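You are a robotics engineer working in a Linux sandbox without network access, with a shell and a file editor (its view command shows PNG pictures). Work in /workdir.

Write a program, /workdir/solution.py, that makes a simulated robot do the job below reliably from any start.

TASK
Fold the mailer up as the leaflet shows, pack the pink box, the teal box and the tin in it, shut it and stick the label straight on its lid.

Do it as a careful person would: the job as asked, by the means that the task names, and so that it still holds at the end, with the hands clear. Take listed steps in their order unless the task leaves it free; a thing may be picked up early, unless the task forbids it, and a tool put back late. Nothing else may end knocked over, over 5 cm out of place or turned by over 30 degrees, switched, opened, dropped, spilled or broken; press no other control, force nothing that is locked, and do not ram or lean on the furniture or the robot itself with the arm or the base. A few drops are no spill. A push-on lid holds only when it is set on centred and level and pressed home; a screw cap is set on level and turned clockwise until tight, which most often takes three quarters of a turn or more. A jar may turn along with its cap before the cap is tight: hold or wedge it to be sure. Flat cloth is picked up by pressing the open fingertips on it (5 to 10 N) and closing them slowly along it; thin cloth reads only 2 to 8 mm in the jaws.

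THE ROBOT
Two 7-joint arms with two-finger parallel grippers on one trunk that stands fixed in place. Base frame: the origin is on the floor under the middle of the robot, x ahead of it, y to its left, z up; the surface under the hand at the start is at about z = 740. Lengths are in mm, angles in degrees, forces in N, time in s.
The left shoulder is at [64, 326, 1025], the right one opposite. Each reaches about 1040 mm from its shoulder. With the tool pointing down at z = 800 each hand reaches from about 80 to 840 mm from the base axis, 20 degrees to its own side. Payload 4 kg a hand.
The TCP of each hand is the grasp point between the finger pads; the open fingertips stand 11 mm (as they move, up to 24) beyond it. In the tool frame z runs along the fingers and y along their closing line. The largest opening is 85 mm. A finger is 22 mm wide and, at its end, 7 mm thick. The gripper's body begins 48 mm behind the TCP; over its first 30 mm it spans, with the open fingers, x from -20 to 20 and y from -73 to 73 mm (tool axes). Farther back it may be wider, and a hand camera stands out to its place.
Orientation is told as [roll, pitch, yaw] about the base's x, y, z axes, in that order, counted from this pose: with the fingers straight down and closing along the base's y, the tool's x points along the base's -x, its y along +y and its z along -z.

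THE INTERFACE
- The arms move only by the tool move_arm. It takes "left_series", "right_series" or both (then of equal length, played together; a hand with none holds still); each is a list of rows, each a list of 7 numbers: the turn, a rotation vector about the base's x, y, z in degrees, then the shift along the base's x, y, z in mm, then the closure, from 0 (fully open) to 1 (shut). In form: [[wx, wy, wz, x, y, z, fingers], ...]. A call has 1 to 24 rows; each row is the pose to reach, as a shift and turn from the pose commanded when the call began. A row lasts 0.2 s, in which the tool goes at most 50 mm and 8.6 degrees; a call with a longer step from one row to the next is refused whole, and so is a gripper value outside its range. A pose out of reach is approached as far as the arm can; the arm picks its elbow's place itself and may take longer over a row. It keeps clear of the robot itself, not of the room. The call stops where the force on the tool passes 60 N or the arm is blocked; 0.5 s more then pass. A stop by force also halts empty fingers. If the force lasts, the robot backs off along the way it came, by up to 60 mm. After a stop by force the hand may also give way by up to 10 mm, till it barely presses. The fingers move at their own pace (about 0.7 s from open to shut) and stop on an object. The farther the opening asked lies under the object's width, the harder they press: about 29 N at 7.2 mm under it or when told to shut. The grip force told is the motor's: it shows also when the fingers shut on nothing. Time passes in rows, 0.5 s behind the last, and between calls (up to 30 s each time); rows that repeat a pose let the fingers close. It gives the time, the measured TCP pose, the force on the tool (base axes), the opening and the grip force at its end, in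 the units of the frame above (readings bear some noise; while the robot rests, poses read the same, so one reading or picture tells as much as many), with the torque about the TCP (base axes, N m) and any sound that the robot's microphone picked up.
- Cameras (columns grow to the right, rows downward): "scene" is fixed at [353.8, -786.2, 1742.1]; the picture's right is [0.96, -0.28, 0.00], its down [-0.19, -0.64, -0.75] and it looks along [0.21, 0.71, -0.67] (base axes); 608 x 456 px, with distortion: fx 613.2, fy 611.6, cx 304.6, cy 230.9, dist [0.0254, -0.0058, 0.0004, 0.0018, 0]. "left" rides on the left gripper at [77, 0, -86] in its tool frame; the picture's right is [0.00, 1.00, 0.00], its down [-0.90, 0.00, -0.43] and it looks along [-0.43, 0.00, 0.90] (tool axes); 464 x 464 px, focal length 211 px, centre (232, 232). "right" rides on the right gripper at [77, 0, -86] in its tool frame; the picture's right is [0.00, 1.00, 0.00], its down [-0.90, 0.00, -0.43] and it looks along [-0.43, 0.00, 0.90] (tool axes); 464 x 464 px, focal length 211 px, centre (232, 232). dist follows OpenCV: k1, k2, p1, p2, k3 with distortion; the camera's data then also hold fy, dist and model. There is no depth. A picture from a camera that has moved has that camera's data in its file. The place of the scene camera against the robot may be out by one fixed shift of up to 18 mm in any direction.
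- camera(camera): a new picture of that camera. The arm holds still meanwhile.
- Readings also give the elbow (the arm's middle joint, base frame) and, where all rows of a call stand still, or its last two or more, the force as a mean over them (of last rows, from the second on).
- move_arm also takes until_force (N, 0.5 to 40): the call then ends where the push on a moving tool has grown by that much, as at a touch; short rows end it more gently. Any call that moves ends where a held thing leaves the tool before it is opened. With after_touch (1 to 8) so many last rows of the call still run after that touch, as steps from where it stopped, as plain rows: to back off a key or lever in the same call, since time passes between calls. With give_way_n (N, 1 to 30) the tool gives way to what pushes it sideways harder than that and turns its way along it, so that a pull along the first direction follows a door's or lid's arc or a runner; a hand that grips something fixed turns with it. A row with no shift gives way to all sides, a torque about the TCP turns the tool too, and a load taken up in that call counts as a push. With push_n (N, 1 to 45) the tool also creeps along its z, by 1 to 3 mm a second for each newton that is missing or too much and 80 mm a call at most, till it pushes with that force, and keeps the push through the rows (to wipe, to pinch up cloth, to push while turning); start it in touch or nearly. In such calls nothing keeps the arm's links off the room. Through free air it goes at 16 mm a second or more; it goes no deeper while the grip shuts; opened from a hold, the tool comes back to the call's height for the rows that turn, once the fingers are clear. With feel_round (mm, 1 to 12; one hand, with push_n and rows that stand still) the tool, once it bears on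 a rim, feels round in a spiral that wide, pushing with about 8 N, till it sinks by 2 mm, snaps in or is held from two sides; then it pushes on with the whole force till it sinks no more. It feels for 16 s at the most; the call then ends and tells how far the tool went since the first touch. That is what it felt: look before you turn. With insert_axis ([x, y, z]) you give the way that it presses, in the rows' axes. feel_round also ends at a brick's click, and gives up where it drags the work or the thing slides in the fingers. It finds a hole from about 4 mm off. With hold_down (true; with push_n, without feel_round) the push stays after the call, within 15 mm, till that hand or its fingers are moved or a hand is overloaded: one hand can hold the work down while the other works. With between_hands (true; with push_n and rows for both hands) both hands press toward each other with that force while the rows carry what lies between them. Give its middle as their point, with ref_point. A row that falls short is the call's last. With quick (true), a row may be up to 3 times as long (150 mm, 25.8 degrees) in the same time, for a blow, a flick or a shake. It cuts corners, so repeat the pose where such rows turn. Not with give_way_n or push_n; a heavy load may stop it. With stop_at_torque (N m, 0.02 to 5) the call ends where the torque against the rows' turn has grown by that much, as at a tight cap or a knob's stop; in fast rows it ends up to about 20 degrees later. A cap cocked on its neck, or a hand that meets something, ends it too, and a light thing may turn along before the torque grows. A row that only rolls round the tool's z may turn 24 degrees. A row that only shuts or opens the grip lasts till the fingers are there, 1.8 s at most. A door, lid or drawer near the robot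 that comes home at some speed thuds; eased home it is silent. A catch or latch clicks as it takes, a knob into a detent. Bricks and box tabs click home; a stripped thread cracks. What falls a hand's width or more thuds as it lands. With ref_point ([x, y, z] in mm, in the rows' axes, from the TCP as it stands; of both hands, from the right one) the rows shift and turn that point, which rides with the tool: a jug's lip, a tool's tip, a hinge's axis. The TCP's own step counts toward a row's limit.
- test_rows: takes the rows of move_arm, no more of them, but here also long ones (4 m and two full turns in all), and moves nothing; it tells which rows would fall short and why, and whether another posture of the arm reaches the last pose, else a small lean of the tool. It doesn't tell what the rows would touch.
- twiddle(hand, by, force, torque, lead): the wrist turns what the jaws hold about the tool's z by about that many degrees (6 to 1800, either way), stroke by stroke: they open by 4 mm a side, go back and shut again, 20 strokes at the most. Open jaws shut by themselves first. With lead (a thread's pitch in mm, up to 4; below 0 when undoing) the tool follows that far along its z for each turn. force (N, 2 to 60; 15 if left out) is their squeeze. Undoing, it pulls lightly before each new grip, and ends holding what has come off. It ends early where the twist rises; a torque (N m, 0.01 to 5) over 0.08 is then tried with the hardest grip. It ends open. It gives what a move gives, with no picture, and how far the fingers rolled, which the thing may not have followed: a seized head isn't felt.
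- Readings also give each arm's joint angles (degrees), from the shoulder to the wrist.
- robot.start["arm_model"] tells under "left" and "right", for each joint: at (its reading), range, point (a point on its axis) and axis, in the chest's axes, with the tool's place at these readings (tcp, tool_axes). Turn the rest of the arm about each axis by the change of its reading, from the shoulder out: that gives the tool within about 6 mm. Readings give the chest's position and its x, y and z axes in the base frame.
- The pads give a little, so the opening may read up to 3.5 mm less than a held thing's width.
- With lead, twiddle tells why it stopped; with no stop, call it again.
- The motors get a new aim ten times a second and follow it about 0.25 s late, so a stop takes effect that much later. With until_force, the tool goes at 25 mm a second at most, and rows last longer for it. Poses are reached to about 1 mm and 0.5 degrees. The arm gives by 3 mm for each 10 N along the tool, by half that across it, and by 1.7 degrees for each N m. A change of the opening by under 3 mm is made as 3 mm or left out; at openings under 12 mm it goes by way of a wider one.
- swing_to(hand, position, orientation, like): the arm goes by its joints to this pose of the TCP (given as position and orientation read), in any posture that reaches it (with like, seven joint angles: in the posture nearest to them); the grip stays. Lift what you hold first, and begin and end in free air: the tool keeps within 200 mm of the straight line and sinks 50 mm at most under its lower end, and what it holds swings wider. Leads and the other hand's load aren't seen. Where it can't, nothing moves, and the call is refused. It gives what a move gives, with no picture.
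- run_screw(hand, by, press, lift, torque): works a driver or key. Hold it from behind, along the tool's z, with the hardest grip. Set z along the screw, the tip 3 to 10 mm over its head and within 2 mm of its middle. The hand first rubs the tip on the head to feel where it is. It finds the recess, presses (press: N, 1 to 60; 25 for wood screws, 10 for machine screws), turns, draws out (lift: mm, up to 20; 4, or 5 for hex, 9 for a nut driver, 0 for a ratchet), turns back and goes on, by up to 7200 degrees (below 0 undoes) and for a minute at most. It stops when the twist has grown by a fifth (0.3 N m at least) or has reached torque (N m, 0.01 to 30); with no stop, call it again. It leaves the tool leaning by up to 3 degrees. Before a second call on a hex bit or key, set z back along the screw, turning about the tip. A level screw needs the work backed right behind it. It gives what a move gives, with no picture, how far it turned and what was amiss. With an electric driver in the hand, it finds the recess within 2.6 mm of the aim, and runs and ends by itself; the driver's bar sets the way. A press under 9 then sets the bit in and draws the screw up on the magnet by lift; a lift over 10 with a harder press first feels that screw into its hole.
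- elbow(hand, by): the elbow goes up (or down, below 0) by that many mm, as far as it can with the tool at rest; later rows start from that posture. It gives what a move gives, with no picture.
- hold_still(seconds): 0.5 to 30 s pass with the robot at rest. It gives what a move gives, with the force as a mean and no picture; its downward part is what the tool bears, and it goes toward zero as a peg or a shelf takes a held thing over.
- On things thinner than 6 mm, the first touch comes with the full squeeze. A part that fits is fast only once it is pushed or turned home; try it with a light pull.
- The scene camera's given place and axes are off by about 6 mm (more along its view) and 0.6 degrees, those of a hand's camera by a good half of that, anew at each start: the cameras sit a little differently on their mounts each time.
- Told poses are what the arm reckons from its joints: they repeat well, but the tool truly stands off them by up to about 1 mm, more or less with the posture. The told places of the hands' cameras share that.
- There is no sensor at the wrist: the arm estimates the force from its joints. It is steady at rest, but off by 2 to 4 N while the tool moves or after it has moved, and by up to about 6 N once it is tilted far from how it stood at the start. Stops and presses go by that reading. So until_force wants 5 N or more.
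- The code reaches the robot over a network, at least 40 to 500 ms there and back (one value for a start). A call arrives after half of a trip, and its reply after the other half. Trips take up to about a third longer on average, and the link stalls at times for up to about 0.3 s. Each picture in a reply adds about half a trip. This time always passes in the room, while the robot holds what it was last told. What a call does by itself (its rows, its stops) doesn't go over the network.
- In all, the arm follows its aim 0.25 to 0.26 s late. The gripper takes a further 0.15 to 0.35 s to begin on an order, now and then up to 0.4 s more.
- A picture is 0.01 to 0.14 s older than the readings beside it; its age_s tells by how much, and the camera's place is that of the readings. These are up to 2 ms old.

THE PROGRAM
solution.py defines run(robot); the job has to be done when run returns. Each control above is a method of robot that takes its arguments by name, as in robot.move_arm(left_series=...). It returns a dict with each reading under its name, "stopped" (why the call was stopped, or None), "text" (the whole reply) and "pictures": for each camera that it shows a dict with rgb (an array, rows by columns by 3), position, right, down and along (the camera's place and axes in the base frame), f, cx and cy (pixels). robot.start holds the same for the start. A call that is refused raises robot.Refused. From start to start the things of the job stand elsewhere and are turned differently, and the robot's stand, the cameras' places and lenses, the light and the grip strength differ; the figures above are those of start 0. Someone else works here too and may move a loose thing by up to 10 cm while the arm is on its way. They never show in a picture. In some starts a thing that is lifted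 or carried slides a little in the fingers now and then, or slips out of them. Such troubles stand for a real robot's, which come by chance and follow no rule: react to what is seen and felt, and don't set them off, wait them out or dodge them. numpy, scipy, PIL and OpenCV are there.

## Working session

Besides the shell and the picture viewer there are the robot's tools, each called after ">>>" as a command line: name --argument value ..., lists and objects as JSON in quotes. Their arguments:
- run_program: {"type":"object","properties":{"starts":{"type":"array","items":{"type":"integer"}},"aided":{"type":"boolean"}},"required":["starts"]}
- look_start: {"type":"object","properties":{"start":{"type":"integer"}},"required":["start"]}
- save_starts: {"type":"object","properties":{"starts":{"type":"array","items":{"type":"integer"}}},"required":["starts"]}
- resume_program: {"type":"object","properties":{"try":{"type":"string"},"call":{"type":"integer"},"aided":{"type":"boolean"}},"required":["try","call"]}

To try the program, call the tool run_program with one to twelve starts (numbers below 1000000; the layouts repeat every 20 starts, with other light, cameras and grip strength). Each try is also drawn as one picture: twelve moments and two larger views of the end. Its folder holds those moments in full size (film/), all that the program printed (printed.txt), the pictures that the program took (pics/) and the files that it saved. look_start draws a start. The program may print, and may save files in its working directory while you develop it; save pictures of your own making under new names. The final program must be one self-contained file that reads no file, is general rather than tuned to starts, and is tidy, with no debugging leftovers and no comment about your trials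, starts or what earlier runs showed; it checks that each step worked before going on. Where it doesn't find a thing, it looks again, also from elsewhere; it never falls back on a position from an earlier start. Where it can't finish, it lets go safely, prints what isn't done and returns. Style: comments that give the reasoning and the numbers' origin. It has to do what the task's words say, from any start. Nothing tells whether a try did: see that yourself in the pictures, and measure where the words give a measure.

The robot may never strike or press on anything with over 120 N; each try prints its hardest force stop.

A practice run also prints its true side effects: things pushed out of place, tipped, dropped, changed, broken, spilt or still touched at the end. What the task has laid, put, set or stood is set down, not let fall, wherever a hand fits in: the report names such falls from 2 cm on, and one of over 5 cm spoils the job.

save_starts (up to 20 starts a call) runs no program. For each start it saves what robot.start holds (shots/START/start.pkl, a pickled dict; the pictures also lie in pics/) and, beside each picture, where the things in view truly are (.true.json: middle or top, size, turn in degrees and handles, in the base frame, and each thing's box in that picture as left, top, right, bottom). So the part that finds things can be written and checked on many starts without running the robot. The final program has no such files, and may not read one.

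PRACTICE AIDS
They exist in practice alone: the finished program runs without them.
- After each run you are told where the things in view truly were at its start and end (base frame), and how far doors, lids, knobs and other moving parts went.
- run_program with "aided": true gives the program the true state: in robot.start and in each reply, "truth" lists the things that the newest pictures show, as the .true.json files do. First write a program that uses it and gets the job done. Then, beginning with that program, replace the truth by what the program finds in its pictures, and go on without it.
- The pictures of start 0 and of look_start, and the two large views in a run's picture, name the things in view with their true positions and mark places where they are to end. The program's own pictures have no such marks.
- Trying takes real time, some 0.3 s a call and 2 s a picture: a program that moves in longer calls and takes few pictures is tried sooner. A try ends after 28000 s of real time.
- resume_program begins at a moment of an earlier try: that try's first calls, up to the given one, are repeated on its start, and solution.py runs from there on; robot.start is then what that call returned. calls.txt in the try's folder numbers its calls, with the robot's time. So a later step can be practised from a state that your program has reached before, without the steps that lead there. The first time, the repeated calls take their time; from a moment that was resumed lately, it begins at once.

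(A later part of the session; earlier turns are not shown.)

>>> resume_program --try "035_start18" --call 110 --aided true

```text
start 18: the program ran to its end; ended at 611 s after 80 calls; force stops 0; side effects: rp mailer front is still touched; picture: runs/036_start18/film.png
truly, at the start (base frame, mm): mailer middle [630.0, -2.0, 741.0], turned -86.0 degrees; pink box middle [584.0, 373.0, 752.0], turned -131.0 degrees; mailer inside top [634.0, -2.0, 743.0], turned -86.0 degrees; teal box middle [775.0, 326.0, 752.0], turned -16.0 degrees; tin middle [676.0, 306.0, 750.0], turned -158.0 degrees; label middle [673.0, -331.0, 816.0], turned -74.0 degrees; mailer right front ear middle [565.0, -118.0, 741.0], turned to -0.0 degrees (shut 90.0, open 0.0); mailer left inner wall middle [618.0, 170.0, 741.0], turned to 0.0 degrees (shut 90.0, open 0.0); mailer left front ear middle [550.0, 103.0, 741.0], turned to -0.0 degrees (shut 90.0, open 0.0); mailer left wall top middle [620.0, 143.0, 741.0], turned to 0.0 degrees (shut 90.0, open 0.0); mailer front wall middle [556.0, -7.0, 741.0], turned to 0.0 degrees (shut 90.0, open 0.0); mailer left outer wall middle [622.0, 115.0, 741.0], turned to -0.0 degrees (shut 90.0, open 0.0); mailer right outer wall middle [638.0, -120.0, 741.0], turned to -0.0 degrees (shut 90.0, open 0.0); mailer right wall top middle [640.0, -148.0, 741.0], turned to 0.0 degrees (shut 90.0, open 0.0); mailer right inner wall middle [642.0, -175.0, 741.0], turned to 0.0 degrees (shut 90.0, open 0.0); mailer left back ear middle [695.0, 114.0, 741.0], turned to 0.0 degrees (shut 90.0, open 0.0)
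truly, at the end (base frame, mm): mailer middle [529.0, 16.0, 753.0], turned -128.0 degrees; pink box middle [584.0, 373.0, 752.0], turned -131.0 degrees; mailer inside top [532.0, 13.0, 756.0], turned -128.0 degrees; teal box middle [775.0, 326.0, 752.0], turned -16.0 degrees; tin middle [676.0, 306.0, 750.0], turned -158.0 degrees; label middle [673.0, -331.0, 816.0], turned -74.0 degrees; mailer front wall middle [486.0, 47.0, 763.0], turned to 91.4 degrees (shut 90.0, open 0.0); mailer lid middle [521.0, -7.0, 851.0], turned to 15.6 degrees (shut 90.0, open 0.0); mailer right front ear middle [446.0, -36.0, 746.0], turned to 85.8 degrees (shut 90.0, open 0.0); mailer tuck flap middle [483.0, 6.0, 908.0], turned to -0.2 degrees (shut 90.0, open 0.0); mailer back wall middle [556.0, -16.0, 789.0], turned to 91.3 degrees (shut 90.0, open 0.0); mailer left lid wing middle [564.0, 71.0, 863.0], turned to 70.9 degrees (shut 90.0, open 0.0); mailer right back ear middle [485.0, -73.0, 761.0], turned to 82.3 degrees (shut 90.0, open 0.0); mailer right lid wing middle [456.0, -67.0, 824.0], turned to 58.6 degrees (shut 90.0, open 0.0); mailer left inner wall middle [573.0, 82.0, 796.0], turned to 84.1 degrees (shut 90.0, open 0.0); mailer right outer wall middle [457.0, -75.0, 728.0], turned to 3.1 degrees (shut 90.0, open 0.0)
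truly, parts that move: mailer right front ear turns from 90 (shut) to 0 (open) degrees: -0 at the start, -42.2 to 151.5 on the way, 85.8 at the end; mailer left inner wall turns from 90 (shut) to 0 (open) degrees: 0 at the start, 0 to 101.6 on the way, 84.1 at the end; mailer left front ear turns from 90 (shut) to 0 (open) degrees: -0 at the start, -0 to 90.2 on the way, 89.4 at the end; mailer left wall top turns from 90 (shut) to 0 (open) degrees: 0 at the start, 0 to 95.5 on the way, 95.5 at the end; mailer front wall turns from 90 (shut) to 0 (open) degrees: 0 at the start, 0 to 91.6 on the way, 91.4 at the end; mailer left outer wall turns from 90 (shut) to 0 (open) degrees: -0 at the start, -0 to 90.6 on the way, 89.4 at the end; mailer right outer wall turns from 90 (shut) to 0 (open) degrees: -0 at the start, -0 to 3.1 on the way, 3.1 at the end; mailer right wall top turns from 90 (shut) to 0 (open) degrees: 0 at the start, -1.3 to 0.1 on the way, -1.3 at the end
lWT=95 lIW=84 rFE=86 rOW=3 rWT=-1 rIW=-1
pinched t480 M[550, 5, 742],-91,0 LID=1 lFE=89 lOW=89 lWT=95 lIW=84 rFE=86 rBE=82 |l [-103.4   50.3  106.7] F[ 2.  2. -1.] |r [102.3  50.3 106.2] F[-2.  3. -0.]
2.8 2.8
rwing t489 M[549, 6, 742],-91,0 BW=89 LID=1 lOW=89 lWT=95 lIW=84 rFE=86 rBE=82 rWG=129 |r [ 70.1  34.7 107.3] F[ 2. -2.  4.]
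lwing t501 M[550, 8, 742],-92,0 LID=1 lFE=89 lOW=89 lWT=95 lIW=84 lWG=130 rFE=86 rBE=82 rWG=65 |l [-69.1  34.  108. ] F[ 2. -0.  2.]
roff t507 M[552, 7, 742],-92,0 FW=89 BW=90 LID=1 lFE=89 lOW=89 lWT=95 lIW=84 lWG=63 rWG=64
t60 t517 M[529, 26, 742],-110,0 FW=89 BW=90 LID=1 TK=2 lFE=89 lOW=89 lWT=95 lIW=84 lWG=80 rWG=64 |l [-92.6  32.5 108.2] F[1. 1. 4.] |r [ 24.7  53.6 166. ] F[-1.  4.  0.]
t140 t520 M[523, 37, 742],-118,0 FW=89 BW=90 LID=1 TK=2 lFE=89 lOW=89 lWT=95 lIW=84 lWG=89 rWG=64 |l [-92.7  32.5 107.8] F[0. 1. 2.] |r [ 24.8  48.9 121.6] F[ 0.  3. -1.]
tshut t524 M[523, 37, 742],-118,0 FW=89 BW=90 LID=1 TK=2 lFE=89 lOW=89 lWT=95 lIW=84 lWG=89 rWG=64 |l [-92.7  32.6 107.8] F[0. 2. 3.] |r [ 23.6  48.7 118.9] F[ 0.  3. -1.]
0.0
toff t549 M[517, 47, 742],-125,0 FW=89 BW=90 LID=1 TK=2 lFE=89 lOW=89 lWT=95 lIW=84 lWG=96 rWG=64
swing left [-18.  22. -37.  96.  14.  66. -22.] [-17.  22. -34.  96.  13.  66. -21.]
stop t567 M[531, 21, 756],-125,24 FW=92 BW=90 LID=1 TK=1 lFE=89 lIW=85 rFE=86 rBE=82 rOW=3 rWG=64 |l [-20.2 -64.   24.2] F[-3. -1.  8.]
a60 t574 M[531, 19, 756],-125,23 FW=92 BW=90 LID=1 TK=1 lFE=89 lIW=85 lWG=74 rFE=86 rBE=82 rOW=3 |r [ 19.6  22.  120.9] F[-1.  3. -0.]
a40 t576 M[531, 18, 756],-125,23 FW=92 BW=90 LID=1 TK=1 lFE=89 lWG=74 rFE=86 rBE=82 rOW=3 rWG=64 |r [ 20.3   0.6 104.1] F[-1.  2. -0.]
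a28 t577 M[530, 18, 756],-126,24 FW=92 BW=92 LID=6 TK=1 lFE=89 lIW=85 lWG=74 rFE=86 rBE=82 rWG=64 |r [21.4 -6.4 93.2] F[1. 3. 4.]
a20 t578 M[527, 17, 753],-130,21 FW=92 BW=92 LID=13 TK=1 lIW=85 lWG=74 rFE=86 rBE=82 rOW=3 rWG=64 |r [23.  -9.1 86.1] F[3. 6. 9.]
a10 t580 M[523, 15, 748],-136,16 FW=92 BW=92 LID=30 lWT=94 lIW=85 lWG=74 rFE=86 rBE=82 rWG=62 |r [ 22.9 -10.9  76.1] F[ 3.  7. 13.]
a0 t582 M[518, 15, 744],-138,8 FW=92 BW=92 LID=30 lWT=95 lIW=84 lWG=72 rFE=86 rBE=82 rWG=58 |r [24.2 -7.  69.9] F[ 5.  9. 22.]
a-6 t583 M[518, 15, 742],-138,3 FW=92 BW=92 LID=31 lWT=96 lIW=84 lWG=71 rFE=86 rBE=82 rWG=57 |r [24.1 -2.4 66.2] F[ 6. 14. 27.]
off t590 M[529, 16, 753],-128,20 FW=92 BW=92 LID=16 lIW=84 lWG=71 rFE=86 rBE=82 rOW=3 rWG=58
later t611 M[529, 16, 753],-128,20 FW=91 BW=91 LID=16 lIW=84 lWG=71 rFE=86 rBE=82 rOW=3 rWG=59
```

```bash
cd /workdir; head -48 runs/036_start18/printed.txt | cut -c1-190 | grep -v swing
```

```text
hold t350 M[554, 0, 741],-91,0 FW=89 BW=89 LID=0 lFE=90 lBE=90 lOW=91 lWT=94 lIW=85 |l [-55.   -3.2  13.7] F[-4. -6. 37.]
ear t364 M[555, -1, 741],-91,0 FW=89 lFE=90 lBE=90 lOW=90 lWT=94 lIW=85 rBE=144 |r [69.3 21.7 12.8] F[-2.  4. -0.]
 off t371 M[555, -1, 741],-91,0 FW=89 BW=89 lFE=90 lBE=90 lOW=90 lWT=94 lIW=85
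ear t378 M[556, -1, 741],-91,0 FW=89 lFE=90 lBE=90 lOW=90 lWT=94 lIW=85 rFE=152 rBE=83 |r [ 68.8 -21.9  12.5] F[-2.  6. -1.]
 off t385 M[556, -1, 741],-91,0 FW=89 BW=89 LID=0 lFE=90 lBE=90 lOW=90 lWT=94 lIW=85
45 t403 M[556, -1, 741],-91,0 FW=89 BW=89 lFE=90 lBE=90 lOW=90 lWT=94 lIW=85 rFE=86 |r [136.6 -23.6  73.2] F[ 0.  1. -0.]
92 t406 M[556, -1, 741],-91,0 FW=89 BW=89 lFE=90 lBE=90 lOW=90 lWT=94 lIW=85 rFE=86 |r [ 66.  -23.7  88.9] F[0. 0. 1.]
off t408 M[556, -1, 741],-91,0 FW=89 BW=89 LID=0 lFE=90 lBE=90 lOW=90 lWT=94 lIW=85
90 t424 M[556, -1, 741],-91,0 FW=89 BW=89 lFE=90 lBE=90 lOW=90 lWT=94 lIW=85 rFE=86 rBE=82 |r [128.8  -0.5  78.8] F[-1.  3.  0.]
(64, 77, 25) t427 M[556, -1, 741],-91,0 FW=89 BW=89 lFE=90 lBE=90 lOW=90 lWT=94 lIW=85 rFE=86 rBE=82 |r [90.2 -0.9 65.3] F[ 0.  3. -0.]
(57, 56, 18) t428 M[556, -1, 741],-91,0 FW=89 lFE=90 lBE=90 lOW=90 lWT=94 lIW=85 rFE=86 rBE=82 rOW=2 |r [85.1 -0.6 47.9] F[-2.  2.  1.]
(61, 23, 0) t430 M[556, -1, 741],-91,0 FW=89 lFE=90 lBE=90 lOW=90 lWT=94 lIW=85 rFE=86 rBE=82 rOW=2 rWT=-1 |r [90.5 -1.8 23.2] F[ 0.  0. -0.]
w40 t432 M[556, -1, 741],-91,0 FW=89 lFE=90 lBE=90 lOW=90 lWT=94 lIW=85 rFE=86 rBE=82 rOW=2 rWT=-1 |r [90.7 -2.  20.3] F[ 0.  1. -1.]
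40.0 0.2
w26 t434 M[556, -1, 741],-91,0 FW=89 lFE=90 lBE=90 lOW=90 lWT=94 lIW=85 rFE=86 rBE=82 rOW=2 rWT=-1 |r [90.5 -1.4 19.2] F[ 0.  1. -1.]
26.0 0.0
w0 t436 M[556, -1, 741],-91,0 FW=89 lFE=90 lBE=90 lOW=90 lWT=94 lIW=85 rFE=90 rBE=90 rOW=2 rWT=-1 |r [90.7 -1.8 19. ] F[ 0.  1. -0.]
3.2 17.0
off t439 M[556, -1, 741],-91,0 FW=89 BW=89 lFE=90 lOW=90 lWT=94 lIW=85 rFE=86 rBE=83 |r [91.2 -2.4 91.2] F[ 0.  1. -1.]
click t443 M[556, -1, 741],-91,0 FW=89 BW=89 lFE=90 lOW=90 lWT=94 lIW=85 rFE=86 rBE=83 rOW=2 |r [90.5 -0.1 43.9] F[-0.  0.  1.]
box t467 M[550, 6, 742],-91,0 lFE=89 lOW=89 lWT=95 lIW=84 rFE=86 rOW=3 rWT=-1 rIW=-1
pinched t480 M[550, 5, 742],-91,0 LID=1 lFE=89 lOW=89 lWT=95 lIW=84 rFE=86 rBE=82 |l [-103.4   50.3  106.7] F[ 2.  2. -1.] |r [102.3  50.3 106.2] F[-2.  3. -0.]
2.8 2.8
rwing t489 M[549, 6, 742],-91,0 BW=89 LID=1 lOW=89 lWT=95 lIW=84 rFE=86 rBE=82 rWG=129 |r [ 70.1  34.7 107.3] F[ 2. -2.  4.]
lwing t501 M[550, 8, 742],-92,0 LID=1 lFE=89 lOW=89 lWT=95 lIW=84 lWG=130 rFE=86 rBE=82 rWG=65 |l [-69.1  34.  108. ] F[ 2. -0.  2.]
roff t507 M[552, 7, 742],-92,0 FW=89 BW=90 LID=1 lFE=89 lOW=89 lWT=95 lIW=84 lWG=63 rWG=64
t60 t517 M[529, 26, 742],-110,0 FW=89 BW=90 LID=1 TK=2 lFE=89 lOW=89 lWT=95 lIW=84 lWG=80 rWG=64 |l [-92.6  32.5 108.2] F[1. 1. 4.] |r [ 24.7  53.6 166. ] F[-1.  4.  0.]
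t140 t520 M[523, 37, 742],-118,0 FW=89 BW=90 LID=1 TK=2 lFE=89 lOW=89 lWT=95 lIW=84 lWG=89 rWG=64 |l [-92.7  32.5 107.8] F[0. 1. 2.] |r [ 24.8  48.9 121.6] F[ 0.  3. -1.]
tshut t524 M[523, 37, 742],-118,0 FW=89 BW=90 LID=1 TK=2 lFE=89 lOW=89 lWT=95 lIW=84 lWG=89 rWG=64 |l [-92.7  32.6 107.8] F[0. 2. 3.] |r [ 23.6  48.7 118.9] F[ 0.  3. -1.]
0.0
toff t549 M[517, 47, 742],-125,0 FW=89 BW=90 LID=1 TK=2 lFE=89 lOW=89 lWT=95 lIW=84 lWG=96 rWG=64
stop t567 M[531, 21, 756],-125,24 FW=92 BW=90 LID=1 TK=1 lFE=89 lIW=85 rFE=86 rBE=82 rOW=3 rWG=64 |l [-20.2 -64.   24.2] F[-3. -1.  8.]
a60 t574 M[531, 19, 756],-125,23 FW=92 BW=90 LID=1 TK=1 lFE=89 lIW=85 lWG=74 rFE=86 rBE=82 rOW=3 |r [ 19.6  22.  120.9] F[-1.  3. -0.]
a40 t576 M[531, 18, 756],-125,23 FW=92 BW=90 LID=1 TK=1 lFE=89 lWG=74 rFE=86 rBE=82 rOW=3 rWG=64 |r [ 20.3   0.6 104.1] F[-1.  2. -0.]
a28 t577 M[530, 18, 756],-126,24 FW=92 BW=92 LID=6 TK=1 lFE=89 lIW=85 lWG=74 rFE=86 rBE=82 rWG=64 |r [21.4 -6.4 93.2] F[1. 3. 4.]
a20 t578 M[527, 17, 753],-130,21 FW=92 BW=92 LID=13 TK=1 lIW=85 lWG=74 rFE=86 rBE=82 rOW=3 rWG=64 |r [23.  -9.1 86.1] F[3. 6. 9.]
a10 t580 M[523, 15, 748],-136,16 FW=92 BW=92 LID=30 lWT=94 lIW=85 lWG=74 rFE=86 rBE=82 rWG=62 |r [ 22.9 -10.9  76.1] F[ 3.  7. 13.]
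a0 t582 M[518, 15, 744],-138,8 FW=92 BW=92 LID=30 lWT=95 lIW=84 lWG=72 rFE=86 rBE=82 rWG=58 |r [24.2 -7.  69.9] F[ 5.  9. 22.]
a-6 t583 M[518, 15, 742],-138,3 FW=92 BW=92 LID=31 lWT=96 lIW=84 lWG=71 rFE=86 rBE=82 rWG=57 |r [24.1 -2.4 66.2] F[ 6. 14. 27.]
off t590 M[529, 16, 753],-128,20 FW=92 BW=92 LID=16 lIW=84 lWG=71 rFE=86 rBE=82 rOW=3 rWG=58
later t611 M[529, 16, 753],-128,20 FW=91 BW=91 LID=16 lIW=84 lWG=71 rFE=86 rBE=82 rOW=3 rWG=59
```

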